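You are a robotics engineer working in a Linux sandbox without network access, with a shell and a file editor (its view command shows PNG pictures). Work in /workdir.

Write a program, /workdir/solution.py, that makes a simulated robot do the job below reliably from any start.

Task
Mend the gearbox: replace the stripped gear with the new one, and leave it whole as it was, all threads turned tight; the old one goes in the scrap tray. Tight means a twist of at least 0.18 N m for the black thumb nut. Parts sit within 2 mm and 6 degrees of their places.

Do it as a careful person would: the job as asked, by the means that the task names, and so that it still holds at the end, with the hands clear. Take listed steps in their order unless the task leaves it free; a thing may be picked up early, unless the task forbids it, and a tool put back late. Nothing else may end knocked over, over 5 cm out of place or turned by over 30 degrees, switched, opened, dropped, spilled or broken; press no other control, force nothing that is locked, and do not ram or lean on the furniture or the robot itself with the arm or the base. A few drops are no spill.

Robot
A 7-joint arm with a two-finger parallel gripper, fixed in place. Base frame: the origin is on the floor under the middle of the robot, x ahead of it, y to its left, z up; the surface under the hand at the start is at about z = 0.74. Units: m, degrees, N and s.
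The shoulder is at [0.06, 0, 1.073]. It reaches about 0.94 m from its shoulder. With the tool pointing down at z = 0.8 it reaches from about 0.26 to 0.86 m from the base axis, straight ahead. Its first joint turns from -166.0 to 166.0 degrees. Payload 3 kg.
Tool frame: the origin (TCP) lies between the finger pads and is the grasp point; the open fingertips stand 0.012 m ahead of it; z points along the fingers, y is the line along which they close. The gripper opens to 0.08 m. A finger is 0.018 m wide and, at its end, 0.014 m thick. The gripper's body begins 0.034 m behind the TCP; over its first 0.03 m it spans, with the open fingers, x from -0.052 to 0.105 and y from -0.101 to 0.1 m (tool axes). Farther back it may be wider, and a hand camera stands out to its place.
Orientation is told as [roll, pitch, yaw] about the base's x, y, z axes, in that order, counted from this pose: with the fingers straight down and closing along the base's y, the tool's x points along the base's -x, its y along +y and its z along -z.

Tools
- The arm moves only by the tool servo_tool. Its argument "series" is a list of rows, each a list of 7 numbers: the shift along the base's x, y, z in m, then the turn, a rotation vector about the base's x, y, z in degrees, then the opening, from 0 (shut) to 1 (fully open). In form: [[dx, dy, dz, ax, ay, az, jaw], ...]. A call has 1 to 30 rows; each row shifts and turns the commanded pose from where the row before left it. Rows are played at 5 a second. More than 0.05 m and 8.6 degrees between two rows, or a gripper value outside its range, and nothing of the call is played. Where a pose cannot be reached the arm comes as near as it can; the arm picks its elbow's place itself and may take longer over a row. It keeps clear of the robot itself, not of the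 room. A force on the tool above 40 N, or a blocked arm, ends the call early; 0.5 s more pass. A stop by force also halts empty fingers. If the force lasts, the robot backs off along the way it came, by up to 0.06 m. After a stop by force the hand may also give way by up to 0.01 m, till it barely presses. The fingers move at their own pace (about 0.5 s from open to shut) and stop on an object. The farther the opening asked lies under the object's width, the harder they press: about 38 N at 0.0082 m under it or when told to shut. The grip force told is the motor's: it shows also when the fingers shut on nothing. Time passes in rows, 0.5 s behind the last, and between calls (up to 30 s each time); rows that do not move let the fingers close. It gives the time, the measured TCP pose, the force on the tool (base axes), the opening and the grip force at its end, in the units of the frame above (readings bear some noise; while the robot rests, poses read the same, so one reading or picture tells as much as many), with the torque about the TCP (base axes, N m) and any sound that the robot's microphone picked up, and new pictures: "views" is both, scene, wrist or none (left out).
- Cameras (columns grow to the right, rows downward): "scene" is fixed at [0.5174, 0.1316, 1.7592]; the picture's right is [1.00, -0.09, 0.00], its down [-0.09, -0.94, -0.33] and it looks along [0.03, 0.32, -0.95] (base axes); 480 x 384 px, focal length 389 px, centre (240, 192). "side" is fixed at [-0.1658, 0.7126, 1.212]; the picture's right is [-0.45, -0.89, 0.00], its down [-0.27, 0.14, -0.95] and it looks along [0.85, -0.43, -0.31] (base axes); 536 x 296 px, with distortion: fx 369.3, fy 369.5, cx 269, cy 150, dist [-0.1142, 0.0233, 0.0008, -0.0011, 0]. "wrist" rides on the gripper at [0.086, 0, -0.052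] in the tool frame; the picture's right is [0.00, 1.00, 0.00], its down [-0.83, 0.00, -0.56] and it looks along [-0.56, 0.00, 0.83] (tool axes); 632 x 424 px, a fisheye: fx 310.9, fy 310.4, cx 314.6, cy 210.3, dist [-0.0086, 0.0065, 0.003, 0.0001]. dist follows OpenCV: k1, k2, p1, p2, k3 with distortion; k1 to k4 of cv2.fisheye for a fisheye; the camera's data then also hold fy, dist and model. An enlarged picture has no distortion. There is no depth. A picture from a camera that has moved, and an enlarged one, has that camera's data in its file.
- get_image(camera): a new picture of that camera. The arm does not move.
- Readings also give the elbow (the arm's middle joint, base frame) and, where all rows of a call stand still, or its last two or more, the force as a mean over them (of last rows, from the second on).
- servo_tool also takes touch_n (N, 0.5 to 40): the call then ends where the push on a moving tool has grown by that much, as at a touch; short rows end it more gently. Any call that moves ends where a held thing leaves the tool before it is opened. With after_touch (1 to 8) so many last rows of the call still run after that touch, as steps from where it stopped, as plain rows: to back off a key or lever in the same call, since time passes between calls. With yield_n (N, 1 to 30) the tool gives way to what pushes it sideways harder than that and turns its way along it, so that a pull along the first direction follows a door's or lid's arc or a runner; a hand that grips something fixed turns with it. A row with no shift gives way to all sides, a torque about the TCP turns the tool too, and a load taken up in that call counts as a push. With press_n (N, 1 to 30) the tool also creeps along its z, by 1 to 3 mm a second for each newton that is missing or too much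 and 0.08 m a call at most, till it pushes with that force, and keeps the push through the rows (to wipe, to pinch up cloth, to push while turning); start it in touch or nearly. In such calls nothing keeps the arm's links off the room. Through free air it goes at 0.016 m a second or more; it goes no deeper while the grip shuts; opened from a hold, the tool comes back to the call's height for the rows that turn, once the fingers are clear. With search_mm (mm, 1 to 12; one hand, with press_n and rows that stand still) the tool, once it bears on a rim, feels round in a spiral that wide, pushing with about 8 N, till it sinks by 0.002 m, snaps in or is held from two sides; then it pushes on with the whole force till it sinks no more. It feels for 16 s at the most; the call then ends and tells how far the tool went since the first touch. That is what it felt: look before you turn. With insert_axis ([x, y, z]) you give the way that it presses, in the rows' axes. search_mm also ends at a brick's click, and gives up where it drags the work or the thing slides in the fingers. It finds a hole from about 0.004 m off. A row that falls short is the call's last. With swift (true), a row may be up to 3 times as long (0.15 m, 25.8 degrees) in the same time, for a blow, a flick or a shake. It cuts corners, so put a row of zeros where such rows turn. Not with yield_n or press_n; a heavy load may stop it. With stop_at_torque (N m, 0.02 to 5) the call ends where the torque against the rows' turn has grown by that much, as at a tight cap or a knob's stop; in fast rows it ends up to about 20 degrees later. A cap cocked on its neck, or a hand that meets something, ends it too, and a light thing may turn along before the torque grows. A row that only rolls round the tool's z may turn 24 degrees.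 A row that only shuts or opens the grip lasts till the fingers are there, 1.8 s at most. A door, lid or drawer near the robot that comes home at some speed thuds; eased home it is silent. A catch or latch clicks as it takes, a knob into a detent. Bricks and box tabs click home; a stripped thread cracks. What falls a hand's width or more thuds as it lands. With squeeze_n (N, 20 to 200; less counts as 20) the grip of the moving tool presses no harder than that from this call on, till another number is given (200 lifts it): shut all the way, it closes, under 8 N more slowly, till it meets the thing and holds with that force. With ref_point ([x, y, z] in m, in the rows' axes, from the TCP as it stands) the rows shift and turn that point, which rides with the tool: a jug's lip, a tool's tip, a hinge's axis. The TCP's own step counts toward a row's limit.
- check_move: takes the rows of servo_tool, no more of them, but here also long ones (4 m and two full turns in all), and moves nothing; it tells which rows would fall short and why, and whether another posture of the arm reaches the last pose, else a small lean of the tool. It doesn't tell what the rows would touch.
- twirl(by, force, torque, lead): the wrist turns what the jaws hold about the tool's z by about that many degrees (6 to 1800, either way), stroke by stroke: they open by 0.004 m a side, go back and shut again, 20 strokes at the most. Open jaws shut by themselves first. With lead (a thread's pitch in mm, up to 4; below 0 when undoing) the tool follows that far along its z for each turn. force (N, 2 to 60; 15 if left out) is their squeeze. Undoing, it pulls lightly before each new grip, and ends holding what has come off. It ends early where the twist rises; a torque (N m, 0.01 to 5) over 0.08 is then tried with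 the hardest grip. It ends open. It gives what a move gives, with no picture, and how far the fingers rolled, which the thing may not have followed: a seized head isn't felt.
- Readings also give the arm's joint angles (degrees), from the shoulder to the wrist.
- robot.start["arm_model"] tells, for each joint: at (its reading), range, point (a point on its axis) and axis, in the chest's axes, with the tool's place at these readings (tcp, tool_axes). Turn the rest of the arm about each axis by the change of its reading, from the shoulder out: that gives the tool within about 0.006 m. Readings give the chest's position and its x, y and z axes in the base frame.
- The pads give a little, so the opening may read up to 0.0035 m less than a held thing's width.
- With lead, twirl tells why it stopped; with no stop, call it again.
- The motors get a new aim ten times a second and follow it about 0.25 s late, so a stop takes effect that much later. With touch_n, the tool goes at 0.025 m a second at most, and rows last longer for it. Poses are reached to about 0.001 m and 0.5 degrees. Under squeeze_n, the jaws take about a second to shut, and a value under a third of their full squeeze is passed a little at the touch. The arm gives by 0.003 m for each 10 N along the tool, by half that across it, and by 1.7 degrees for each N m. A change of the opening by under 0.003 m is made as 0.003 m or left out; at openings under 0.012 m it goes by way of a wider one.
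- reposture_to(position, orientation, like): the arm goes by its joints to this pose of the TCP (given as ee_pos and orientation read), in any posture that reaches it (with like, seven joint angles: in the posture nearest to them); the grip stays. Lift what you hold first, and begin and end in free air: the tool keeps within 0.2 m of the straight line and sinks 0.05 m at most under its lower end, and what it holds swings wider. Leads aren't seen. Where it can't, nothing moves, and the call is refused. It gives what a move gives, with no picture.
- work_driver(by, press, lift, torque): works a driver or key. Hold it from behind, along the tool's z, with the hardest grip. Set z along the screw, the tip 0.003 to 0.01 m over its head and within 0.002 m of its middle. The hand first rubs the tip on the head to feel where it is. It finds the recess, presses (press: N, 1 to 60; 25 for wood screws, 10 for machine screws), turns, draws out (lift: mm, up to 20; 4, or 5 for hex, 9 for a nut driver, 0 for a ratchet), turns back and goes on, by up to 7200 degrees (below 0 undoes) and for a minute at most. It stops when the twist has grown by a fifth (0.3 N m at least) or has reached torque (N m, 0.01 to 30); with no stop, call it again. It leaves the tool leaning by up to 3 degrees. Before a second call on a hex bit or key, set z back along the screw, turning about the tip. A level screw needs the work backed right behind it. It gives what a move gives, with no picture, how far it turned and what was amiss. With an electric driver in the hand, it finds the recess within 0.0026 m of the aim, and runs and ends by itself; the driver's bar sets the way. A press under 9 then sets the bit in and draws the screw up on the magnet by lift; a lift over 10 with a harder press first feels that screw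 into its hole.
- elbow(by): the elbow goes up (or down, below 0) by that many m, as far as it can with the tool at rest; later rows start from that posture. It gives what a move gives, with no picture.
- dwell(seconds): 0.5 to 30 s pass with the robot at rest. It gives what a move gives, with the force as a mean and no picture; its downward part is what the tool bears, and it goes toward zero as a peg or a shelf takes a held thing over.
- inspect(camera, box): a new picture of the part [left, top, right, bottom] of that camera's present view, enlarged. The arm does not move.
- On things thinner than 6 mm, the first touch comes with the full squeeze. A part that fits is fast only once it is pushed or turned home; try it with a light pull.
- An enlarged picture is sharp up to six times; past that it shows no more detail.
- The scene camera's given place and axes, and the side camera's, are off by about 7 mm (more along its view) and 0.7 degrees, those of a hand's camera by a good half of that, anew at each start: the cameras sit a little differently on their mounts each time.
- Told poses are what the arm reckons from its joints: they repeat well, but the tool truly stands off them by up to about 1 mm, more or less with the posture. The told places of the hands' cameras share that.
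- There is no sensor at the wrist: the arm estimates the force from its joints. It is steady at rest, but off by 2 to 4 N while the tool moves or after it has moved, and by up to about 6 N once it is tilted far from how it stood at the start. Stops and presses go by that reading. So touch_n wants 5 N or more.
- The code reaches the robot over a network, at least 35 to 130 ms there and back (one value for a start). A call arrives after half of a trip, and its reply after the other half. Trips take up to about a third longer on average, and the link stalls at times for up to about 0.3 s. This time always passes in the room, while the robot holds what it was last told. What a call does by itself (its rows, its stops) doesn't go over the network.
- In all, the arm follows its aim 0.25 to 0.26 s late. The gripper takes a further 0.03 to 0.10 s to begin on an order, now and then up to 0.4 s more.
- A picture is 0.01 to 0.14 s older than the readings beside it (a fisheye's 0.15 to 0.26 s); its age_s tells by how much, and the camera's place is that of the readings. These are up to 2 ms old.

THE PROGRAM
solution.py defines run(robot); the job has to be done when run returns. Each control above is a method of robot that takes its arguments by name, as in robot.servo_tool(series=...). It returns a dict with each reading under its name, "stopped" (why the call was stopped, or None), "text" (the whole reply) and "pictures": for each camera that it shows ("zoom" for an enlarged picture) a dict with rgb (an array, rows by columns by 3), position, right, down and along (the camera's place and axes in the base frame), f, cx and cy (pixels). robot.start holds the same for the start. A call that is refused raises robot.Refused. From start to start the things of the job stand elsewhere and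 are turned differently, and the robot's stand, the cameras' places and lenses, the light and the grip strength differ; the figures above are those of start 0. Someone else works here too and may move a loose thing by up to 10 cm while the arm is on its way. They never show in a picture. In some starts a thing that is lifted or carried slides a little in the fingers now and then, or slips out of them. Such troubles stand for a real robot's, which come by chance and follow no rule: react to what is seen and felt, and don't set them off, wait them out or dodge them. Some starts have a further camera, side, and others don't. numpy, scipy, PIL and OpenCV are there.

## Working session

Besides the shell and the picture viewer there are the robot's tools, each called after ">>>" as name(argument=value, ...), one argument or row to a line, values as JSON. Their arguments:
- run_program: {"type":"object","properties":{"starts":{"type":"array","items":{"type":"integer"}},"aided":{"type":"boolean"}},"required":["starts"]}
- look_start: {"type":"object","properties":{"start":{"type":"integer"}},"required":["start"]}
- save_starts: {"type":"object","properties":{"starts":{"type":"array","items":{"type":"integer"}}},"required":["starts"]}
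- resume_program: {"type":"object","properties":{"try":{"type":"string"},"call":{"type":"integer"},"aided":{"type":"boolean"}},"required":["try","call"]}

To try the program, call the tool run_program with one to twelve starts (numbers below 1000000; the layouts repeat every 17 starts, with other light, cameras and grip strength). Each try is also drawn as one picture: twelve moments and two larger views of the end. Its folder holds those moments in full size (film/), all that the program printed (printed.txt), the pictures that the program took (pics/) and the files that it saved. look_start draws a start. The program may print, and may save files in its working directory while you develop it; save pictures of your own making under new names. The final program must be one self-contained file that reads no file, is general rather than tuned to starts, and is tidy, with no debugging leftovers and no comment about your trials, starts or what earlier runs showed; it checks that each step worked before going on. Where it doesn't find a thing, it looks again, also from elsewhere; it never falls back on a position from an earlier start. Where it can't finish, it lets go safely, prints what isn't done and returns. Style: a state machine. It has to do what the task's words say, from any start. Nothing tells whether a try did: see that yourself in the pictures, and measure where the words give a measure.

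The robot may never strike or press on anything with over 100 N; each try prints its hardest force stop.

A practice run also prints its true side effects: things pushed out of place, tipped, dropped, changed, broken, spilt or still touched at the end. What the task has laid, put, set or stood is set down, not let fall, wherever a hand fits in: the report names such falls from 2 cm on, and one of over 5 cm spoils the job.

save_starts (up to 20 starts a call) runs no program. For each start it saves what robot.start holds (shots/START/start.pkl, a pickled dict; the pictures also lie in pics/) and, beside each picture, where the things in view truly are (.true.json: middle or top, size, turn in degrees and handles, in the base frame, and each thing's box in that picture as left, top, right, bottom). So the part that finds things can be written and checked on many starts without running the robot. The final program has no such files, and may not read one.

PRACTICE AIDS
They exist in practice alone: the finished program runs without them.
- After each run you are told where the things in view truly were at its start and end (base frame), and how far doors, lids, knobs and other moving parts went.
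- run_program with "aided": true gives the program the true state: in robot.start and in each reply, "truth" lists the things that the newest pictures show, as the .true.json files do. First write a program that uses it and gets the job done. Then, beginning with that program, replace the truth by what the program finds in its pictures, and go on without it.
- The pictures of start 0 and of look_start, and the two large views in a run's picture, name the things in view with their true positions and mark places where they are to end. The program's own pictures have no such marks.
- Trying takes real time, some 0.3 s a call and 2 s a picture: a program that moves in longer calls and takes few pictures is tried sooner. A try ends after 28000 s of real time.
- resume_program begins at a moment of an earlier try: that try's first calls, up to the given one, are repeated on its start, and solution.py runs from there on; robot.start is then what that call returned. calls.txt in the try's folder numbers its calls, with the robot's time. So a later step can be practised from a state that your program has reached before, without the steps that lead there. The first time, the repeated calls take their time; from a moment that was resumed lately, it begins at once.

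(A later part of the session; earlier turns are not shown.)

```bash
cd /workdir; cat src/60_job.py
```

```text
# ---------------------------------------------------------------------------------- the job

CARRY_SQUEEZE, UNDO_SQUEEZE, TIGHTEN_SQUEEZE = 32.0, 45.0, 36.0
CARRY_HEIGHT = 0.035            # over the bare bench: above any loose part, wherever it may have got to
PITCH, THREAD_TURNS = 1.0 * MM, 6.0
STROKE, STROKE_START = 239.0, 65.0
TIGHT = 0.23                    # N m that have to be read, with a margin over what the job asks
GOOD_FIT = 0.45


def level_shifts(reach, step):
    return grid(EAST, steps(reach, step), NORTH, steps(reach, step))


def fit_top(view, guess, reach):
    """The closed gearbox's top near a guess, whichever way round it stands."""
    step = max(1.5 * MM, reach / 14)
    fits = [match(view, CLOSED_TOP, [guess.moved([0, 0, 0, 0, 0, half + a]) for a in steps(8, 2)],
                  level_shifts(reach, step), [0.01, 0.01, 0.01, 1, 1, 2], coarseness=step) for half in (0, 180)]
    return max(fits, key=lambda fit: fit.quality)


class Job:
    """A state machine: each state is a method that returns the next one."""

    def __init__(self, robot):
        self.robot = robot
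        self.arm = Arm(robot)
        self.nuts, self.plate, self.double, self.spacer, self.old, self.new, self.tray = make_parts()
        in_the_way = [*self.nuts, self.plate, self.double, self.spacer]
        self.things = in_the_way + [self.old, self.new, self.tray]
        self.steps = ([(part, LOOSE) for part in in_the_way] + [(self.old, SCRAPPED)]
                      + [(part, SEATED) for part in [self.new] + in_the_way[::-1]])
        self.box = self.bench = self.work_yaw = None
        self.chart = self.clutter = self.furniture = None
        self.held = None                # the carried part's pose in the tool's frame
        self.setbacks = 0

    @property
    def part(self):
        return self.steps[0][0]

    @property
    def goal(self):
        return self.steps[0][1]

    def run(self):
        state = self.find_gearbox
        while state:
            note("STATE", state.__name__, self.steps and self.part.name)
            try:
                state = state()
            except (Trouble, self.robot.Refused) as trouble:
                print(f"Setback in {state.__name__}: {trouble}")
                note("SETBACK", trouble)
                self.setbacks += 1
                if state == self.give_up:
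                    break
                state = self.recover if self.setbacks <= 12 and self.chart else self.give_up
        for part, goal in self.steps:
            print(f"Not done: the {part.name} is {part.place}; it was to be put {goal}.")
        if not self.steps:
            print("The gearbox is mended.")

    # -------------------------------------------------------------- states: getting to know the bench

    def find_gearbox(self):
        arm = self.arm
        for name in ("scene", "wrist"):
            view = View(self.robot.start["pictures"][name])
            for _, guess in sorted(red_bars(view, arm.shoulder), key=lambda bar: bar[0])[:3]:
                fit = fit_top(arm.enlarged(name, view, view.camera, guess.origin, 0.12), guess, 0.02)
                note("coarse", fit.pose.origin, fit.pose.yaw, fit.quality)
                if fit.quality > GOOD_FIT:
                    self.box = Pose.level([*fit.pose.origin[:2], guess.origin[2]], fit.pose.yaw)
                    return self.measure_gearbox
        raise Trouble("the gearbox was not seen")

    def measure_gearbox(self):
        """Views from all round and a touch tell where the gearbox stands and how the camera sits."""
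        arm, box = self.arm, self.box
        azimuth = arm.azimuth(box.origin)
        arm.open(FULL_OPENING)
        arm.take_posture(box.origin - 0.22 * heading(azimuth) + 0.22 * UP)
        arm.move(tool_pose(box.origin + 0.16 * UP - 0.03 * heading(azimuth), azimuth - 10), step=0.045, rest=2)
        views = [arm.close_up(box.origin, 0.13)]
        fits = [fit_top(views[0], box, 0.035)]
        if fits[0].quality < GOOD_FIT:
            raise Trouble("the gearbox was not seen from close by")
        box = Pose.level(fits[0].pose.origin, fits[0].pose.yaw)
        self.work_yaw = min((box.yaw, box.yaw + 180), key=lambda yaw: abs(wrap(azimuth - yaw - ROLL_MIDDLE)))
        for x, yaw in [(0, azimuth - 60), (STUDS[0], azimuth + 20), (0, azimuth + 170),
                       (STUDS[1], self.work_yaw), (0, self.work_yaw)]:
            arm.move(tool_pose(box([x * MM, 0, 0.075]), yaw), rest=2)
            view = arm.close_up(box([x * MM / 3, 0, 0.01]), 0.1)
            fit = fit_top(view, box, 0.02)
            if fit.quality > GOOD_FIT and abs(wrap(fit.pose.yaw - box.yaw)) < 5:
                views.append(view)
                fits.append(fit)
        if len(views) < 4:
            raise Trouble("the gearbox was not seen from enough sides")
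        box = self.calibrate(views, fits, None)
        arm.move(tool_pose(box([0.012, 0, 0.008 + FINGERTIP + 0.018]), self.work_yaw), jaw=0.0, rest=1)
        if not arm.feel(-0.036 * UP):
            raise Trouble("the top plate was not felt")
        self.box = self.calibrate(views, fits, arm.tool.origin[2] - FINGERTIP - 0.008)
        arm.shift(0.04 * UP)
        self.bench = Pose(self.box.origin - PLATE_SEAT * UP, self.box.axes)
        for part in self.things:
            part.seat = self.box.moved([part.seat_at[0] * MM, 0, part.seat_at[1] * MM, 0, 0, 0])
            part.pose = part.seat
        return self.survey

    def calibrate(self, views, fits, height):
        """Fits the wrist camera's seat and the gearbox to all views together."""
        rows = np.concatenate([np.hstack([np.eye(3), -view.told.axes]) for view in views] + [0.1 * np.eye(6)[3:]])
        wanted = np.concatenate([fit.pose.origin for fit in fits] + [np.zeros(3)])
        if height is not None:
            rows, wanted = np.vstack([rows, 100 * np.eye(6)[2]]), np.append(wanted, 100 * height)
        solution = np.linalg.lstsq(rows, wanted, rcond=None)[0]
        fit = refine(views, CLOSED_TOP, Pose.level(solution[:3], fits[-1].pose.yaw),
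                     [0.003, 0.003, 0.003 * (height is None), 0, 0, 1], np.array([2, 1.5, 1, 0.7, 0.5, 0.5]) * MM,
                     mount=np.append(solution[3:], np.zeros(3)), mount_spread=[0.005] * 3 + [0.5] * 3)
        note("calib", fit.pose.origin, fit.pose.yaw, fit.mount, fit.quality)
        self.arm.mount = fit.mount
        return fit.pose

    def survey(self):
        """Charts the bench from above and finds the loose things on it."""
        arm, chart = self.arm, Chart(self.bench)
        away = min((self.box.yaw + 90, self.box.yaw - 90), key=lambda yaw: abs(wrap(yaw - arm.azimuth(self.box.origin))))
        if self.held is None:
            arm.open(FULL_OPENING)
        arm.shift(max(0.0, self.box.origin[2] + 0.09 - arm.aim.origin[2]) * UP + 1e-4 * UP)
        for back in (0.2, 0.0):
            spot = self.box.origin - back * heading(away) + 0.03 * heading(away - 90) + 0.23 * UP
            arm.move(tool_pose(spot, away), step=0.04, rest=2)
            chart.add(arm.picture(), None if self.held is None else (arm.tool @ self.held)(self.part.hull))
        gearbox = np.any([chart.covered(self.box, body, 0.005) for body in GEARBOX_BULK], 0)
        self.locate(chart, gearbox)
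        known = [chart.covered(thing.pose, thing.bulk, 0.008) for thing in self.things if thing.place == LOOSE]
        self.chart, self.clutter = chart, chart.clutter(np.any([gearbox] + known, 0))
        if self.furniture is None:
            self.furniture = ndimage.binary_dilation(self.clutter > 0, iterations=3)
        dump("chart", chart=chart, clutter=self.clutter, things=[(t.name, t.place, t.pose) for t in self.things])
        return self.choose

    def locate(self, chart, gearbox):
        """Gives each loose or missing thing the patch of its colour and size nearest to where it was."""
        pairs = []
        for thing in self.things:
            if thing.place in (LOOSE, LOST):
                ignored = np.zeros_like(gearbox) if self.furniture is None else self.furniture.copy()
                if thing.colour not in (is_yellow, is_orange, is_blue):
                    ignored |= gearbox
                for pose, *sides in chart.patches(thing.colour, thing.shape.height / 2, ignored):
                    misfit = max(abs(side - size) / (0.008 + 0.2 * size) for side, size in zip(sides, thing.size))
                    note("patch", thing.name, self.box.local(pose.origin), np.array(sides), misfit)
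                    if misfit < 1.3:
                        pairs.append((apart(pose.origin, thing.pose.origin) + 0.05 * misfit, thing, pose))
                thing.place = LOST
        for _, thing, pose in sorted(pairs, key=lambda pair: pair[0]):
            taken = [other for other in self.things if other.place == LOOSE and other.colour == thing.colour
                     and apart(other.pose.origin, pose.origin) < 0.01]
            if thing.place == LOST and not taken:
                thing.place, thing.pose = LOOSE, pose

    # -------------------------------------------------------------- states: deciding

    def choose(self):
        while self.steps and self.part.place == self.goal and self.part.screwed == (self.part in self.nuts and self.goal == SEATED):
            self.steps.pop(0)
        if not self.steps:
            return self.withdraw
        part = self.part
        if part.place == HELD:
            if self.goal == LOOSE or (self.goal == SEATED and self.held_tilt > 10.0):
                return self.park
            return self.scrap if self.goal == SCRAPPED else self.fit
        if part.place == SEATED:
            return self.screw_on if self.goal == SEATED else self.unscrew if part.screwed else self.take_off
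        return self.fetch if part.place == LOOSE else self.search

    def recover(self):
        """After a setback: up into free air, and see what the hand still holds."""
        arm, part = self.arm, self.part
        if part.place == HELD and arm.opening < part.width - 0.006:
            part.place, part.pose, self.held = LOST, Pose.level([*arm.tool.origin[:2], self.bench.origin[2]]), None
        if part.place != HELD:
            arm.open(min(FULL_OPENING, max(arm.opening, part.opening)))
        arm.shift(0.04 * UP, step=0.01)
        return self.choose

    def search(self):
        self.survey()
        if self.part.place == LOST:
            return self.give_up
        return self.choose

    def withdraw(self):
        arm = self.arm
        arm.shift(0.06 * UP, jaw=arm.jaw)
        arm.move(tool_pose(self.box.origin - 0.22 * heading(arm.azimuth(self.box.origin)) + 0.22 * UP, self.work_yaw))
        return None

    def give_up(self):
        return None

    # -------------------------------------------------------------- states: taking apart

    def unscrew(self):
        arm, nut = self.arm, self.part
        self.look_at_seat(nut)
        self.come_round(nut, nut.pose.origin[2], STROKE_START)
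        for stroke in range(1, 21):
            arm.shut(UNDO_SQUEEZE)
            self.check_width(nut)
            rise = min(STROKE / 360 * PITCH, nut.seat.origin[2] + THREAD_TURNS * PITCH + nut.grip_height - arm.aim.origin[2])
            if arm.play(arm.roll_rows(STROKE, max(rise, 0.0))):
                raise Trouble("the hand was stopped while undoing a nut")
            if stroke * STROKE > (THREAD_TURNS + 0.4) * 360 and self.comes_free():
                nut.screwed = False
                nut.pose = Pose.level(nut.seat.origin + THREAD_TURNS * PITCH * UP)
                self.lift(nut)
                return self.choose
            arm.open(nut.opening)
            arm.play(arm.roll_rows(-STROKE))
        raise Trouble("the nut does not come off")

    def comes_free(self):
        """A light pull: a nut whose thread still holds keeps the hand down."""
        arm = self.arm
        arm.play(arm.still(3))
        height, force = arm.tool.origin[2], arm.force[2]
        arm.play([[0, 0, 1.0 * MM, 0, 0, 0, arm.jaw]] * 3 + arm.still(3))
        free = arm.tool.origin[2] - height > 1.5 * MM and arm.force[2] - force > -6.0
        note("pull", (arm.tool.origin[2] - height) / MM, arm.force[2] - force)
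        if not free:
            arm.shift(-3.0 * MM * UP)
        return free

    def take_off(self):
        arm, part = self.arm, self.part
        self.look_at_seat(part)
        self.take(part, tool_pose(part.pose.origin + part.grip_height * UP, self.work_yaw))
        return self.choose

    def park(self):
        """Sets the carried part down on a free piece of the bench."""
        arm, part = self.arm, self.part
        terrain = self.terrain()
        spot = self.free_spot(part, terrain)
        yaws = self.yaws_at(spot) if part.is_round else [self.work_yaw]
        goal = self.roomiest([self.carrying(spot, yaw) for yaw in yaws], terrain, part.opening)
        self.travel(Pose(goal.origin + CARRY_HEIGHT * UP, goal.axes), terrain)
        self.look_in_hand()
        goal = self.carrying(spot, tool_yaw(goal))
        arm.move(Pose([*goal.origin[:2], arm.aim.origin[2]], goal.axes))
        touched = arm.feel((goal.origin[2] - 0.006 - arm.aim.origin[2]) * UP)
        self.check_width(part)
        gap = arm.tool.origin[2] - goal.origin[2]
        note("park gap", gap / MM)
        if not touched or gap > 0.007:
            arm.shift(0.02 * UP)
            return self.survey
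        self.let_go(part, LOOSE)
        return self.choose

    def scrap(self):
        """Lays the stripped gear into the tray."""
        arm, gear, tray = self.arm, self.part, self.tray
        if tray.place == LOST:
            raise Trouble("the scrap tray was not seen")
        terrain = self.terrain(without=tray)
        goal = self.tray_pose(terrain)
        self.travel(Pose(goal.origin + 0.075 * UP, goal.axes), self.terrain())
        self.look_in_hand()
        if not self.look_at(tray, 0.02):
            return self.survey
        goal = self.tray_pose(terrain)
        self.travel(Pose(goal.origin + 0.03 * UP, goal.axes), self.terrain())
        arm.settle(Pose(goal.origin + 0.03 * UP, goal.axes), 1.5 * MM)
        touched = arm.feel(-0.037 * UP)
        self.check_width(gear)
        note("tray gap", (arm.tool.origin[2] - goal.origin[2]) / MM)
        if not touched or arm.tool.origin[2] - goal.origin[2] > 0.008:
            raise Trouble("the gear did not reach the tray's floor")
        self.let_go(gear, SCRAPPED)
        gear.pose = Pose.level([*gear.pose.origin[:2], self.bench.origin[2] + 0.004])
        arm.shift(0.02 * UP, rest=2, jaw=0.05)
        self.look_at(gear, 0.015)
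        note("in tray", tray.pose.local(gear.pose.origin))
        return self.choose

    # -------------------------------------------------------------- states: putting together

    def fetch(self):
        """Picks a part up from the bench."""
        arm, part = self.arm, self.part
        terrain = self.terrain(without=part)
        grip = self.bench_grip(part, terrain)
< truncated lines 303-315 >
....004])
        self.travel(self.carrying([*over[:2], self.box.origin[2] + 0.03], self.work_yaw), self.terrain())
        for dx, dy in [(0, 0), (0, 0), (1, 0), (-1, 0), (0, 1), (0, -1)]:
            self.look_in_hand()
            if self.held_tilt > 10.0:
                return self.park
            goal = self.carrying(over + 1.5 * MM * self.box.axes @ [dx, dy, 0], self.work_yaw, part.seat.yaw)
            arm.move(Pose([*goal.origin[:2], arm.aim.origin[2]], goal.axes))
            arm.move(goal, step=0.008, rest=1)
            arm.settle(goal)
            for push in (7.0, 12.0):
                arm.feel((rest - 0.004 - self.carried_height) * UP, push)
                self.check_width(part)
                note("fit gap", (self.carried_height - rest) / MM, arm.force)
                if self.carried_height < rest + 1.5 * MM:
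                    self.let_go(part, SEATED)
                    part.pose = Pose([*part.seat.origin[:2], rest], part.seat.axes)
                    return self.check_seat
                if self.carried_height > top - 2.5 * MM:
                    break
            arm.shift((self.box.origin[2] + 0.03 - self.carried_height) * UP, step=0.006, rest=2)
        raise Trouble(f"the {part.name} does not go on")

    def check_seat(self):
        part, expected = self.part, self.part.pose
        self.arm.play(self.arm.still(2, part.opening + 0.02))
        found = self.look_at(part, 0.003, give=0.003)
        note("seat check", found, (part.pose.origin - expected.origin) / MM)
        part.pose = expected
        return self.choose

    def screw_on(self):
        arm, nut = self.arm, self.part
        start = STROKE_START - STROKE
        self.come_round(nut, nut.pose.origin[2], start)
        turned = 0.0
        for _ in range(16):
            arm.shut(TIGHTEN_SQUEEZE)
            self.check_width(nut)
            sink = min(STROKE / 360 * PITCH, arm.aim.origin[2] - nut.seat.origin[2] - nut.grip_height)
            stopped = arm.play(arm.roll_rows(-STROKE, -max(sink, 0.0)), stop_at_torque=0.3)
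            turned += arm.roll - start
            if (stopped or turned > (THREAD_TURNS - 0.2) * 360) and self.twist_held(nut) > TIGHT:
                nut.screwed, nut.pose = True, nut.seat
                arm.shift(0.035 * UP, step=0.01)
                return self.check_seat
            arm.open(nut.opening)
            arm.play(arm.roll_rows(arm.roll - start))
            if stopped:
                arm.move(tool_pose([*nut.seat.origin[:2], arm.aim.origin[2]], tool_yaw(arm.aim)))
        raise Trouble("the nut does not get tight")

    def twist_held(self, nut):
        """Turns on a little, and tells by how much the twist on the hand falls as it lets go."""
        arm, twists = self.arm, []
        arm.play(arm.roll_rows(-24.0, pace=4.0) + arm.still(2))
        for _ in range(2):
            twists.append(np.mean([arm.call("dwell", seconds=0.5)["moment"][2] for _ in range(6)]))
            arm.open(nut.opening)
        note("twist", twists[0] - twists[1], *twists)
        return twists[0] - twists[1]

    # -------------------------------------------------------------- looking at parts

    def screens(self, part):
        """What may stand between the camera and a part."""
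        screens = self.arm.finger_screens() + [(self.box, body) for body in UPRIGHTS]
        for other in self.things:
            if other is not part and other.place in (SEATED, HELD):
                pose = self.arm.tool @ self.held if other.place == HELD else other.pose
                screens += [(pose, body) for body in other.shape.solids]
        return screens

    def look_at(self, part, reach, give=0.0):
        """Measures a part that stands level near where it is thought to be; tells whether it is there."""
        view = self.arm.close_up(part.pose.origin + part.shape.height / 2 * UP, part.size[0] / 2 * 1.15 + reach + 0.004)
        halves = (0, 180) if part is self.plate and part.place == LOOSE else (0,)
        coarseness = 0.7 * MM if part.is_round else 1.2 * MM
        fits = [match(view, part.shape, [part.pose.moved([0, 0, 0, 0, 0, half + a]) for a in steps(0 if part.is_round else 8, 1.5)],
                      level_shifts(reach, coarseness), [0.004 - give, 0.004 - give, give, 0, 0, 2 * (not part.is_round)],
                      self.screens(part), coarseness) for half in halves]
        fit = max(fits, key=lambda fit: fit.quality)
        note("look", part.name, (fit.pose.origin - part.pose.origin) / MM, fit.pose.origin, *[f.quality for f in fits])
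        dump("look", view=view, shape=part.name, guess=part.pose, fit=fit, screens=self.screens(part))
        if fit.quality > GOOD_FIT:
            part.pose = fit.pose
        return fit.quality > GOOD_FIT

    def look_at_seat(self, part):
        """Measures a part on the gearbox, and with it the place where it will have to go back."""
        self.travel(tool_pose(part.pose.origin + (part.grip_height + 0.035) * UP, self.work_yaw), self.terrain(),
                    jaw=part.opening + 0.02)
        if not self.look_at(part, 0.003):
            raise Trouble(f"the {part.name} was not seen on the gearbox")
        if apart(part.pose.origin, part.seat.origin) < 2.0 * MM:
            part.seat = Pose([*part.pose.origin[:2], part.seat.origin[2]], part.seat.axes if part.is_round else part.pose.axes)
            if part is self.old:
                self.new.seat = part.seat

    def look_in_hand(self):
        """Measures how the carried part sits between the fingers."""
        arm, part, tool = self.arm, self.part, self.arm.tool
        self.check_width(part)
        pose = tool @ self.held
        view = arm.close_up(pose.origin + part.shape.height / 2 * UP, part.size[0] / 2 + 0.012)
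        tilts = steps(12.0, 4.0) if part.is_round else steps(8.0, 1.0)
        poses = [tool @ Pose(axes=turn([0, tilt, 0])) @ self.held for tilt in tilts]
        shifts = grid(tool.axes[:, 0], steps(0.01, 0.7 * MM), tool.axes[:, 2], steps(0.01, 0.7 * MM))
        fit = match(view, part.shape, poses, shifts, [0.004, 0.001, 0.004, 0.7, 4.0, 0.7 * (not part.is_round)],
                    self.screens(part))
        seen = tool.inverse() @ fit.pose
        note("hand", part.name, (seen.origin - self.held.origin) / MM, seen.origin / MM, seen.axes[:, 2], fit.quality)
        dump("hand", view=view, shape=part.name, guess=pose, fit=fit, screens=self.screens(part), tool=tool)
        if fit.quality < GOOD_FIT:
            raise Trouble(f"the {part.name} was not seen in the hand")
        self.held = self.unspun(seen) if part.is_round else seen

    @staticmethod
    def unspun(held):
        """A round part's pose in the hand, turned about its axis so that its y lies along the tool's."""
        axis = held.axes[:, 2]
        across = unit(np.cross(NORTH, axis))
        return Pose(held.origin, np.column_stack([across, np.cross(axis, across), axis]))

    @property
    def held_tilt(self):
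        return 180.0 - self.held.tilt

    @property
    def carried_height(self):
        return (self.arm.tool @ self.held).origin[2]

    # -------------------------------------------------------------- taking and leaving parts

    def check_width(self, part):
        if abs(self.arm.opening - part.width) > 0.003:
            raise Trouble(f"the fingers do not hold the {part.name}")

    def come_round(self, nut, height, roll):
        """Brings the open fingers down round a nut on its stud, wound back for a stroke."""
        arm = self.arm
        yaw = arm.azimuth(nut.seat.origin) - roll
        goal = tool_pose([*nut.seat.origin[:2], height + nut.grip_height], yaw)
        arm.move(Pose(goal.origin + 0.025 * UP, goal.axes), jaw=nut.opening)
        if arm.feel(-0.025 * UP, 8.0):
            raise Trouble("the fingers met something at the nut")

    def take(self, part, grip):
        """Closes the fingers on a part and lifts it clear."""
        arm = self.arm
        above = Pose(grip.origin + 0.022 * UP, grip.axes)
        arm.move(Pose([*above.origin[:2], max(above.origin[2], arm.aim.origin[2])], above.axes), jaw=part.opening)
        arm.move(above, step=0.01, rest=1)
        arm.settle(above, 0.8 * MM)
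        if arm.feel((grip.origin[2] - arm.tool.origin[2]) * UP, 8.0):
            if arm.tool.origin[2] > grip.origin[2] + 0.003:
                raise Trouble(f"the fingers met something over the {part.name}")
            arm.shift(1.0 * MM * UP)
        arm.shut(CARRY_SQUEEZE)
        self.check_width(part)
        self.lift(part)

    def lift(self, part):
        arm = self.arm
        held = arm.tool.inverse() @ part.pose if part.place == LOOSE or part not in self.nuts else Pose([0, 0, part.grip_height], DOWN)
        held.origin[1] = 0.0
        rise = self.box.origin[2] + part.pin_top * MM + 0.006 - part.pose.origin[2] if part.place == SEATED else 0.02
        self.held, part.place = self.unspun(held) if part.is_round else held, HELD
        arm.shift(rise * UP, step=0.006)
        self.check_width(part)

    def let_go(self, part, place):
        arm = self.arm
        pose = arm.tool @ self.held
        part.pose = Pose.level([*pose.origin[:2], self.bench.origin[2]], pose.yaw)
        part.place, self.held = place, None
        arm.open(part.opening)
        arm.shift(0.035 * UP, step=0.01)

    # -------------------------------------------------------------- planning

    def terrain(self, without=None):
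        bodies = [(thing.pose, thing.bulk) for thing in self.things if thing.place == LOOSE and thing is not without]
        return Terrain(self.chart, self.clutter, bodies + [(self.box, body) for body in GEARBOX_BULK])

    def moving_points(self, opening):
        carried = [] if self.held is None else [self.held(self.part.hull)]
        return np.concatenate([hand_points(opening)] + carried)

    def travel(self, goal, terrain, jaw=None):
        """Goes to a pose as low as is safe, rising over what stands on the way."""
        arm = self.arm
        points = self.moving_points(max(arm.opening, jaw or 0.0))
        path = [arm.aim] + arm.line_to(goal, int(np.ceil(apart(goal.origin, arm.aim.origin) / 0.02)))
        heights = np.array([pose.origin[2] + max(0.0, terrain.lift_needed(pose(points), CARRY_HEIGHT)) for pose in path])
        index = np.arange(len(path))
        heights = np.max(heights - 0.025 * np.maximum(np.abs(index[:, None] - index) - 1, 0), 1)
        poses, last = [], arm.aim
        for pose in [Pose([*p.origin[:2], z], p.axes) for p, z in zip(path, heights)] + [goal]:
            count = int(np.ceil(np.linalg.norm(pose.origin - last.origin) / 0.035 - 1e-6))
            poses += [Pose(origin, last.axes) for origin in np.linspace(last.origin, pose.origin, count + 1)[1:-1]] + [pose]
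            last = pose
        if arm.follow(poses, rest=2, jaw=jaw):
            raise Trouble("the arm was stopped: " + arm.reading["stopped"])

    def yaws_at(self, point):
        return self.arm.azimuth(point) - np.arange(-180.0, ROLL_LIMITS[1], 15.0)

    def roomiest(self, poses, terrain, opening, costs=None):
        """Of several poses for the tool, the one within reach that leaves the hand most room."""
        arm, points = self.arm, hand_points(opening)

        def cost(pose):
            roll = arm.roll_at(pose)
            return (terrain.crowding(pose(points)) + 3000.0 * max(0.0, arm.stretch(pose) - WRIST_REACH)
                    + 100.0 * (not ROLL_LIMITS[0] <= roll <= ROLL_LIMITS[1])
                    + 0.3 * (180.0 - pose.tilt) + 0.003 * abs(wrap(tool_yaw(pose) - self.work_yaw)))

        totals = np.array([cost(pose) for pose in poses]) + (0.0 if costs is None else np.array(costs))
        best = poses[int(np.argmin(totals))]
        note("plan", self.box.local(best.origin), "roll", arm.roll_at(best), "lean", 180 - best.tilt, "stretch", arm.stretch(best), "crowd", terrain.crowding(best(points)))
        if arm.stretch(best) > WRIST_REACH + 0.012:
            raise Trouble("the place is out of reach")
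        return best

    def bench_grip(self, part, terrain):
        """The tool's pose for taking a part from the bench; far out, the fingers have to lean."""
        yaws = self.yaws_at(part.pose.origin) if part.is_round else [part.pose.yaw, part.pose.yaw + 180]
        poses = []
        for lean in steps(33.0, 3.0):
            tip = FINGERTIP * np.cos(np.radians(lean)) + 0.009 * np.sin(np.radians(abs(lean)))
            for yaw in yaws:
                pose = tool_pose(part.pose.origin + (part.grip_height - FINGERTIP + tip) * UP, yaw, lean)
                pose.origin[:2] -= 0.008 * pose.axes[:2, 2]
                poses.append(pose)
        return self.roomiest(poses, terrain, part.opening)

    def carrying(self, point, yaw, part_yaw=None):
        """The tool's pose that has the carried part stand upright at a point."""
        axes = tool_pose(point, yaw).axes
        if self.held_tilt > 1.2 or not self.part.is_round:
            pivot = np.cross(axes @ self.held.axes[:, 2], UP)
            axes = turn(unit(pivot) * self.held_tilt) @ axes
        if part_yaw is not None and not self.part.is_round:
            axes = turn([0, 0, wrap(part_yaw - Pose(axes=axes @ self.held.axes).yaw)]) @ axes
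        return Pose(point - axes @ self.held.origin, axes)

    def free_spot(self, part, terrain):
        """A place on the bench, near the gearbox, with room round the part."""
        arm = self.arm
        local = level_shifts(0.3, 0.01)
        spots = self.bench(local)
        spine = np.linspace(-1, 1, 9)[:, None] * part.bulk.stretch[0] * MM * self.bench.axes[:, 0]
        room = terrain.room_at(spots[:, None] + spine).min(1) - part.size[1] / 2
        reach = np.linalg.norm((spots - arm.shoulder)[:, :2], axis=1)
        beside = GEARBOX_BULK[2].gap(local / MM) * MM
        cost = (np.linalg.norm(spots - part.seat.origin, axis=1) + 10.0 * np.maximum(0.04 - room, 0)
                + 10.0 * np.maximum(0.12 - beside, 0) + 10.0 * np.maximum(np.abs(reach - 0.57) - 0.15, 0))
        cost[room < 0.012] = np.inf
        if not np.isfinite(cost.min()):
            raise Trouble("there is no room on the bench")
        return spots[np.argmin(cost)]

    def tray_pose(self, terrain):
        """The tool's pose that has the carried gear just touch the tray's floor."""
        tray, hull = self.tray.pose, self.held(self.part.hull)
        nearer = -heading(self.arm.azimuth(tray.origin))
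        poses, costs = [], []
        for lean in steps(33.0, 3.0):
            for yaw in self.yaws_at(tray.origin):
                pose = tool_pose([0, 0, 0], yaw, lean)
                gear = pose(hull)
                for inward in (0.0, 0.008):
                    foot = np.array([*gear.mean(0)[:2], gear[:, 2].min()])
                    poses.append(Pose(tray.origin + inward * nearer + 0.004 * UP - foot, pose.axes))
                    costs.append(150.0 * inward)
        return self.roomiest(poses, terrain, self.part.opening, costs)


def run(robot):
    Job(robot).run()
```

```bash
cd /workdir; sed -n 296,320p src/60_job.py; cat src/50_arm.py src/55_parts.py src/90_dev.py
```

```text
    # -------------------------------------------------------------- states: putting together

    def fetch(self):
        """Picks a part up from the bench."""
        arm, part = self.arm, self.part
        terrain = self.terrain(without=part)
        grip = self.bench_grip(part, terrain)
        self.travel(Pose(grip.origin + 0.045 * UP, grip.axes), self.terrain(), jaw=part.opening + 0.02)
        if not self.look_at(part, 0.012):
            part.place = LOST
            return self.choose
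        self.take(part, self.bench_grip(part, terrain))
        return self.choose

    def fit(self):
        """Puts the carried part on its shaft or stud."""
        arm, part = self.arm, self.part
        top = self.box.origin[2] + part.pin_top * MM
        rest = part.seat.origin[2] + (THREAD_TURNS * PITCH if part in self.nuts else 0.0)
        over = np.array([*part.seat.origin[:2], top + 0.004])
        self.travel(self.carrying([*over[:2], self.box.origin[2] + 0.03], self.work_yaw), self.terrain())
        for dx, dy in [(0, 0), (0, 0), (1, 0), (-1, 0), (0, 1), (0, -1)]:
            self.look_in_hand()
            if self.held_tilt > 10.0:
                return self.park

# ---------------------------------------------------------------------------------- the arm

DOWN = np.diag([-1.0, 1.0, -1.0])       # the tool's axes with the fingers straight down
FULL_OPENING = 0.08
FINGERTIP = 0.012
WRIST_REACH = 0.705                     # shoulder to wrist, with the elbow still a little bent
ROLL_LIMITS = (-185.0, 80.0)            # the used part of the last joint's range
ROLL_MIDDLE = -50.0


class Trouble(Exception):
    """A step did not work out as it should."""


def tool_pose(position, yaw, lean=0.0):
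    """The tool turned by `yaw`, its fingers leaning by `lean` towards the camera's side."""
    return Pose(position, turn([0, 0, yaw]) @ turn([0, lean, 0]) @ DOWN)


def tool_yaw(pose):
    return bearing(pose.axes[:, 1]) - 90.0


def block(xs, ys, z):
    """Points spread over a level rectangle."""
    spans = [np.linspace(low, high, int(np.ceil((high - low) / 0.008)) + 1) for low, high in (xs, ys)]
    return grid(EAST, spans[0], NORTH, spans[1]) + z * UP


HAND_BODY = np.concatenate([
    block((-0.022, 0.022), (-0.103, 0.103), -0.034), block((-0.03, 0.03), (-0.103, 0.103), -0.1),
    block((0.07, 0.108), (-0.015, 0.015), -0.044), block((0.02, 0.07), (-0.008, 0.008), -0.06),
    block((-0.053, -0.028), (-0.035, 0.035), -0.04), block((-0.065, 0.065), (-0.08, 0.08), -0.115)[::3]])


def hand_points(opening):
    """The undersides of the hand and its fingers, in the tool's frame."""
    fingers = np.concatenate([block((-0.009, 0.009), (0.0, 0.014), FINGERTIP), block((-0.01, 0.01), (0.014, 0.027), -0.012)])
    fingers = fingers + opening / 2 * NORTH
    return np.concatenate([HAND_BODY, fingers, fingers * [1, -1, 1]])


def quantised(values, step=1e-4):
    """Rows rounded as the robot rounds them, without losing any of their sum."""
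    totals = np.round(np.cumsum(values, 0) / step) * step
    return np.diff(totals, axis=0, prepend=0.0)


class Arm:
    """Moves the tool, keeps track of where it was told to be, and takes the pictures."""

    def __init__(self, robot):
        self.robot = robot
        self.reading = robot.start
        self.shoulder = np.add(robot.start["chest position"], robot.start["arm_model"]["point"][0])
        self.aim = self.tool
        self.jaw = min(FULL_OPENING, self.opening)
        self.mount = np.zeros(6)
        wrist = View(robot.start["pictures"]["wrist"])
        self.wrist, self.camera_seat = wrist, self.tool.inverse() @ wrist.told

    # readings

    @property
    def tool(self):
        axes = Rotation.from_euler("xyz", self.reading["orientation"], degrees=True).as_matrix()
        return Pose(self.reading["ee_pos"], axes @ DOWN)

    @property
    def opening(self):
        return self.reading["opening"]

    @property
    def force(self):
        return np.array(self.reading.get("mean force") or self.reading["wrist_force"], float)

    def azimuth(self, position):
        return bearing(np.subtract(position, self.shoulder))

    def roll_at(self, pose, near=ROLL_MIDDLE):
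        """About where the last joint stands with the tool at this pose."""
        return near + wrap(self.azimuth(pose.origin) - tool_yaw(pose) - near)

    @property
    def roll(self):
        return self.roll_at(self.aim, self.reading["joint angles"][6])

    def stretch(self, pose):
        """How far from the shoulder the wrist is with the tool at this pose."""
        fingers = pose.axes[:, 2]
        flange = pose.origin - 0.207 * fingers - self.shoulder
        return float(np.linalg.norm(flange - 0.088 * unit(flange - (flange @ fingers) * fingers)))

    # moving

    def call(self, name, **arguments):
        self.reading = getattr(self.robot, name)(**arguments)
        return self.reading

    def play(self, rows, **options):
        """Plays rows of shift, turn and opening in metres; tells why they were stopped, if they were."""
        rows = np.array(rows, float)
        rows[:, :3] = quantised(rows[:, :3])
        for first in range(0, len(rows), 30):
            part = rows[first:first + 30]
            series = np.column_stack([part[:, :6], np.clip(part[:, 6] / FULL_OPENING, 0, 1)])
            stopped = self.call("servo_tool", series=series.tolist(), views="none", **options)["stopped"]
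            self.jaw = part[-1, 6]
            if stopped:
                self.aim = self.tool
                return stopped
            for row in part:
                self.aim = Pose(self.aim.origin + row[:3], turn(row[3:6]) @ self.aim.axes)
        return None

    def still(self, count=1, jaw=None):
        return [[0, 0, 0, 0, 0, 0, self.jaw if jaw is None else jaw]] * count

    def line_to(self, goal, count, roll=None):
        """Poses from the aim to the goal, the last joint turning inside its range."""
        start = self.aim
        swing = wrap(self.azimuth(goal.origin) - self.azimuth(start.origin))
        spin = swing - ((self.roll_at(goal) if roll is None else roll) - self.roll)
        rest = Rotation.from_matrix(goal.axes @ (turn([0, 0, spin]) @ start.axes).T).as_rotvec(degrees=True)
        count = max(count, int(np.ceil(np.hypot(spin, np.linalg.norm(rest)) / 8.0)), 1)
        return [Pose(start.origin + part * (goal.origin - start.origin),
                     turn(part * rest) @ turn([0, 0, part * spin]) @ start.axes)
                for part in np.arange(1, count + 1) / count]

    def follow(self, poses, rest=0, jaw=None, **options):
        rows, last = [], self.aim
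        jaw = self.jaw if jaw is None else jaw
        for pose in poses:
            twist = Rotation.from_matrix(pose.axes @ last.axes.T).as_rotvec(degrees=True)
            rows.append([*(pose.origin - last.origin), *twist, jaw])
            last = pose
        return self.play(rows + self.still(rest, jaw), **options)

    def move(self, goal, step=0.03, rest=0, jaw=None):
        """A straight move through free air."""
        count = int(np.ceil(np.linalg.norm(goal.origin - self.aim.origin) / step))
        if self.follow(self.line_to(goal, count), rest, jaw):
            raise Trouble("the arm was stopped: " + self.reading["stopped"])

    def shift(self, vector, **options):
        self.move(Pose(self.aim.origin + vector, self.aim.axes), **options)

    def settle(self, goal, tolerance=0.4 * MM):
        """Takes out what the tool still lacks of a pose that it was sent to."""
        for _ in range(3):
            lack = goal.origin - self.tool.origin
            twist = Rotation.from_matrix(goal.axes @ self.tool.axes.T).as_rotvec(degrees=True)
            if np.hypot(*lack[:2]) < tolerance and np.linalg.norm(twist) < 0.6:
                break
            if np.linalg.norm(lack) > 0.02 or np.linalg.norm(twist) > 8.0:
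                raise Trouble("the tool did not get where it was sent")
            self.play([[*0.8 * lack, *0.6 * twist, self.jaw]] + self.still())

    def feel(self, vector, push=6.0):
        """Moves slowly; tells whether something was touched on the way."""
        count = int(np.ceil(np.linalg.norm(vector) / 0.004))
        return bool(self.play([[*np.divide(vector, count), 0, 0, 0, self.jaw]] * count, touch_n=push))

    def open(self, width):
        self.play(self.still(1, width))

    def shut(self, squeeze):
        self.play(self.still(1, 0.0), squeeze_n=squeeze)

    def roll_rows(self, angle, rise=0.0, pace=23.9):
        """Rows that turn the tool about its own axis, anticlockwise as seen from above."""
        count = int(np.ceil(abs(angle) / pace))
        upward = -self.aim.axes[:, 2]
        return [[*upward * rise / count, *upward * angle / count, self.jaw]] * count

    def take_posture(self, position):
        """Goes to a place in free air, with the elbow up and the last joint in the middle of its range."""
        azimuth = self.azimuth(position)
        for _ in range(2):
            try:
                self.call("reposture_to", position=[float(v) for v in position],
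                          orientation=[0.0, 0.0, float(wrap(azimuth - ROLL_MIDDLE))],
                          like=[azimuth, 0.0, 0.0, 120.0, 0.0, 60.0, ROLL_MIDDLE])
                break
            except self.robot.Refused:
                self.move(tool_pose(position, azimuth - ROLL_MIDDLE), step=0.04)
                self.call("elbow", by=0.1)
                self.aim = self.tool
        self.aim = self.tool

    def finger_screens(self):
        offset = self.opening / MM / 2
        return [(self.tool, Prism(1.0, low, high, y=side * (offset + out + 7), stretch=(8.5, 6.0)))
                for side in (-1, 1) for low, high, out in [(-7.0, 12.5, 0), (-34.0, -7.0, 9)]]

    # looking

    def picture(self, camera="wrist"):
        mount = self.mount if camera == "wrist" else np.zeros(6)
        return View(self.robot.get_image(camera=camera)["pictures"][camera], mount)

    def enlarged(self, name, view, camera, point, radius):
        """The surroundings of a point, enlarged from the camera that took `view` and now stands at `camera`."""
        size = np.array(view.rgb.shape[1::-1])
        half = view.lens["f"] * np.arctan2(radius, np.linalg.norm(point - camera.origin))
        half = int(np.clip(half, size[0] / 12 + 1, size[1] / 2))
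        u, v = (int(c) for c in np.clip(view.project(point, camera), half, size - half))
        reply = self.robot.inspect(camera=name, box=[u - half, v - half, u + half, v + half])
        return View(reply["pictures"]["zoom"], self.mount if name == "wrist" else np.zeros(6))

    def close_up(self, point, radius):
        return self.enlarged("wrist", self.wrist, (self.tool @ self.camera_seat).moved(self.mount), point, radius)


# ---------------------------------------------------------------------------------- the parts

SEATED, HELD, LOOSE, SCRAPPED, LOST = "on the gearbox", "in the hand", "on the bench", "in the tray", "not found"


def is_yellow(red, yellow, bright):
    return (yellow > 0.25) & (red > -0.08) & (red < 0.3)


def is_orange(red, yellow, bright):
    return (yellow > 0.22) & (red > 0.3)


def is_red(red, yellow, bright):
    return (yellow < 0.22) & (red > 0.35)


def is_blue(red, yellow, bright):
    return (yellow < -0.35) & (red < -0.25)


def is_dark(red, yellow, bright):
    return (yellow < 0.0) & (yellow > -0.45) & (np.abs(red + 0.1) < 0.2) & ((bright < -0.6) | (yellow < -0.17))


def is_beige(red, yellow, bright):
    return (yellow < -0.04) & (yellow > -0.3) & (red < 0.0) & (bright > -0.6)


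@dataclass(eq=False)
class Part:
    name: str
    shape: Shape
    bulk: Prism                 # the room it takes up
    colour: object              # tells its cells in a chart
    width: float = 0.0          # where the fingers take it
    grip_height: float = 0.0    # the tool's height over its underside
    seat_at: tuple = (0.0, 0.0)     # along the plate and over the plate's underside, in mm
    pin_top: float = 0.0        # the top of what it is put on, in mm over the plate's underside
    place: str = SEATED
    pose: Pose = None
    seat: Pose = None
    screwed: bool = False       # for a nut: whether its thread holds it

    @property
    def is_round(self):
        return not any(self.bulk.stretch)

    @property
    def size(self):
        return tuple(2 * (self.bulk.radius + stretch) * MM for stretch in self.bulk.stretch)

    @property
    def opening(self):
        """How wide the fingers are held to go round it."""
        return self.width + 0.012

    @property
    def hull(self):
        return np.concatenate([self.bulk.rim(z, 6.0)[:, 0] for z in (self.bulk.low, self.bulk.high)]) * MM


def make_parts():
    nuts = [Part(f"{side} thumb nut", NUT, Prism(13.0, 0.0, 14.0), is_dark, 0.0255, 0.0145, (x, 8.0), STUD_TOP,
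                 screwed=True) for side, x in zip(("left", "right"), STUDS)]
    plate = Part("top plate", PLATE, PLATE_BODY, is_red, 0.034, 0.0135, (0.0, 0.0), STUD_TOP)
    double = Part("double gear", DOUBLE, Prism(23.0, 0.0, 29.0), is_dark, 0.0155, 0.029, (DOUBLE_SHAFT, -30.0), SHAFT_TOP)
    spacer = Part("spacer", SPACER, Prism(7.0, 0.0, 9.0), is_blue, 0.0135, 0.0135, (OUTPUT_SHAFT, -10.0), SHAFT_TOP)
    old, new = (Part(name, GEAR, Prism(26.0, 0.0, 20.0), colour, 0.0155, 0.022, (OUTPUT_SHAFT, -30.0), SHAFT_TOP, place)
                for name, colour, place in [("stripped gear", is_beige, SEATED), ("new gear", is_yellow, LOST)])
    tray = Part("scrap tray", TRAY, TRAY_BODY, is_orange, place=LOST)
    return nuts, plate, double, spacer, old, new, tray


# ---- development only
import pickle as _pickle, time as _time
np.set_printoptions(suppress=True, linewidth=200, precision=4)
_log = open('log.txt' if '__file__' in globals() and __file__.endswith('solution.py') else '/dev/null', 'w', buffering=1)
def lp(*a): print(*a, file=_log)
def note(*a):
    lp('   #', *[round(x, 3) if isinstance(x, float) else x for x in a])
class Logged:
    def __init__(s, r):
        s._r = r; s.start = r.start; s.Refused = r.Refused; s.n = 0
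    def __getattr__(s, name):
        def f(**k):
            try: r = getattr(s._r, name)(**k)
            except s.Refused as e:
                lp('REFUSED', name, k, e); raise
            s.n += 1
            o = {a: b for a, b in k.items() if a not in ('series', 'views')}
            if 'series' in k: o['n'] = len(k['series'])
            if 'ee_pos' in r:
                j = r['joint angles']
                extra = [l for l in r['text'].split('\n') if not l.startswith(('clock', 'ee_pos', 'orientation', 'wrist_force', 'mean force', 'moment', 'opening', 'grasp_force', 'joint angles', 'elbow', 'chest', 'stops so far', 'joints allow'))]
                lp(s.n, name[:5], o, r['clock'], r['ee_pos'], r['orientation'], 'F', r.get('mean force') or r['wrist_force'], 'Mz', r['moment'][2], 'w', r['opening'], r['grasp_force'], 'j', int(j[0]), int(j[2]), int(j[6]), 'e%.2f' % r['elbow'][2], ' | '.join(extra).replace('the force on the tool changed by as much as was asked; the commanded pose now lies on the row', 'TOUCH@').split('@')[0][:200])
            else: lp(s.n, name, o)
            return r
        return f
_run = run
def run(robot):
    _run(Logged(robot))
_dumps = [0]
def dump(kind, **k):
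    _dumps[0] += 1
    def plain(x):
        if isinstance(x, Pose): return ('Pose', x.origin, x.axes)
        if isinstance(x, Prism): return ('Prism', x.radius, x.low, x.high, x.x, x.y, x.stretch)
        if isinstance(x, Fit): return ('Fit', plain(x.pose), x.quality)
        if isinstance(x, View): return ('View', x.lens, cv2.imencode('.png', x.rgb)[1], plain(x.camera))
        if isinstance(x, Chart): return ('Chart', plain(x.frame), x.tints.astype(np.float16), x.seen)
        if isinstance(x, (list, tuple)): return [plain(y) for y in x]
        return x
    lp('   @ dump', _dumps[0], kind)
    with open('d%03d_%s.pkl' % (_dumps[0], kind), 'wb') as f: _pickle.dump({a: plain(b) for a, b in k.items()}, f)
```

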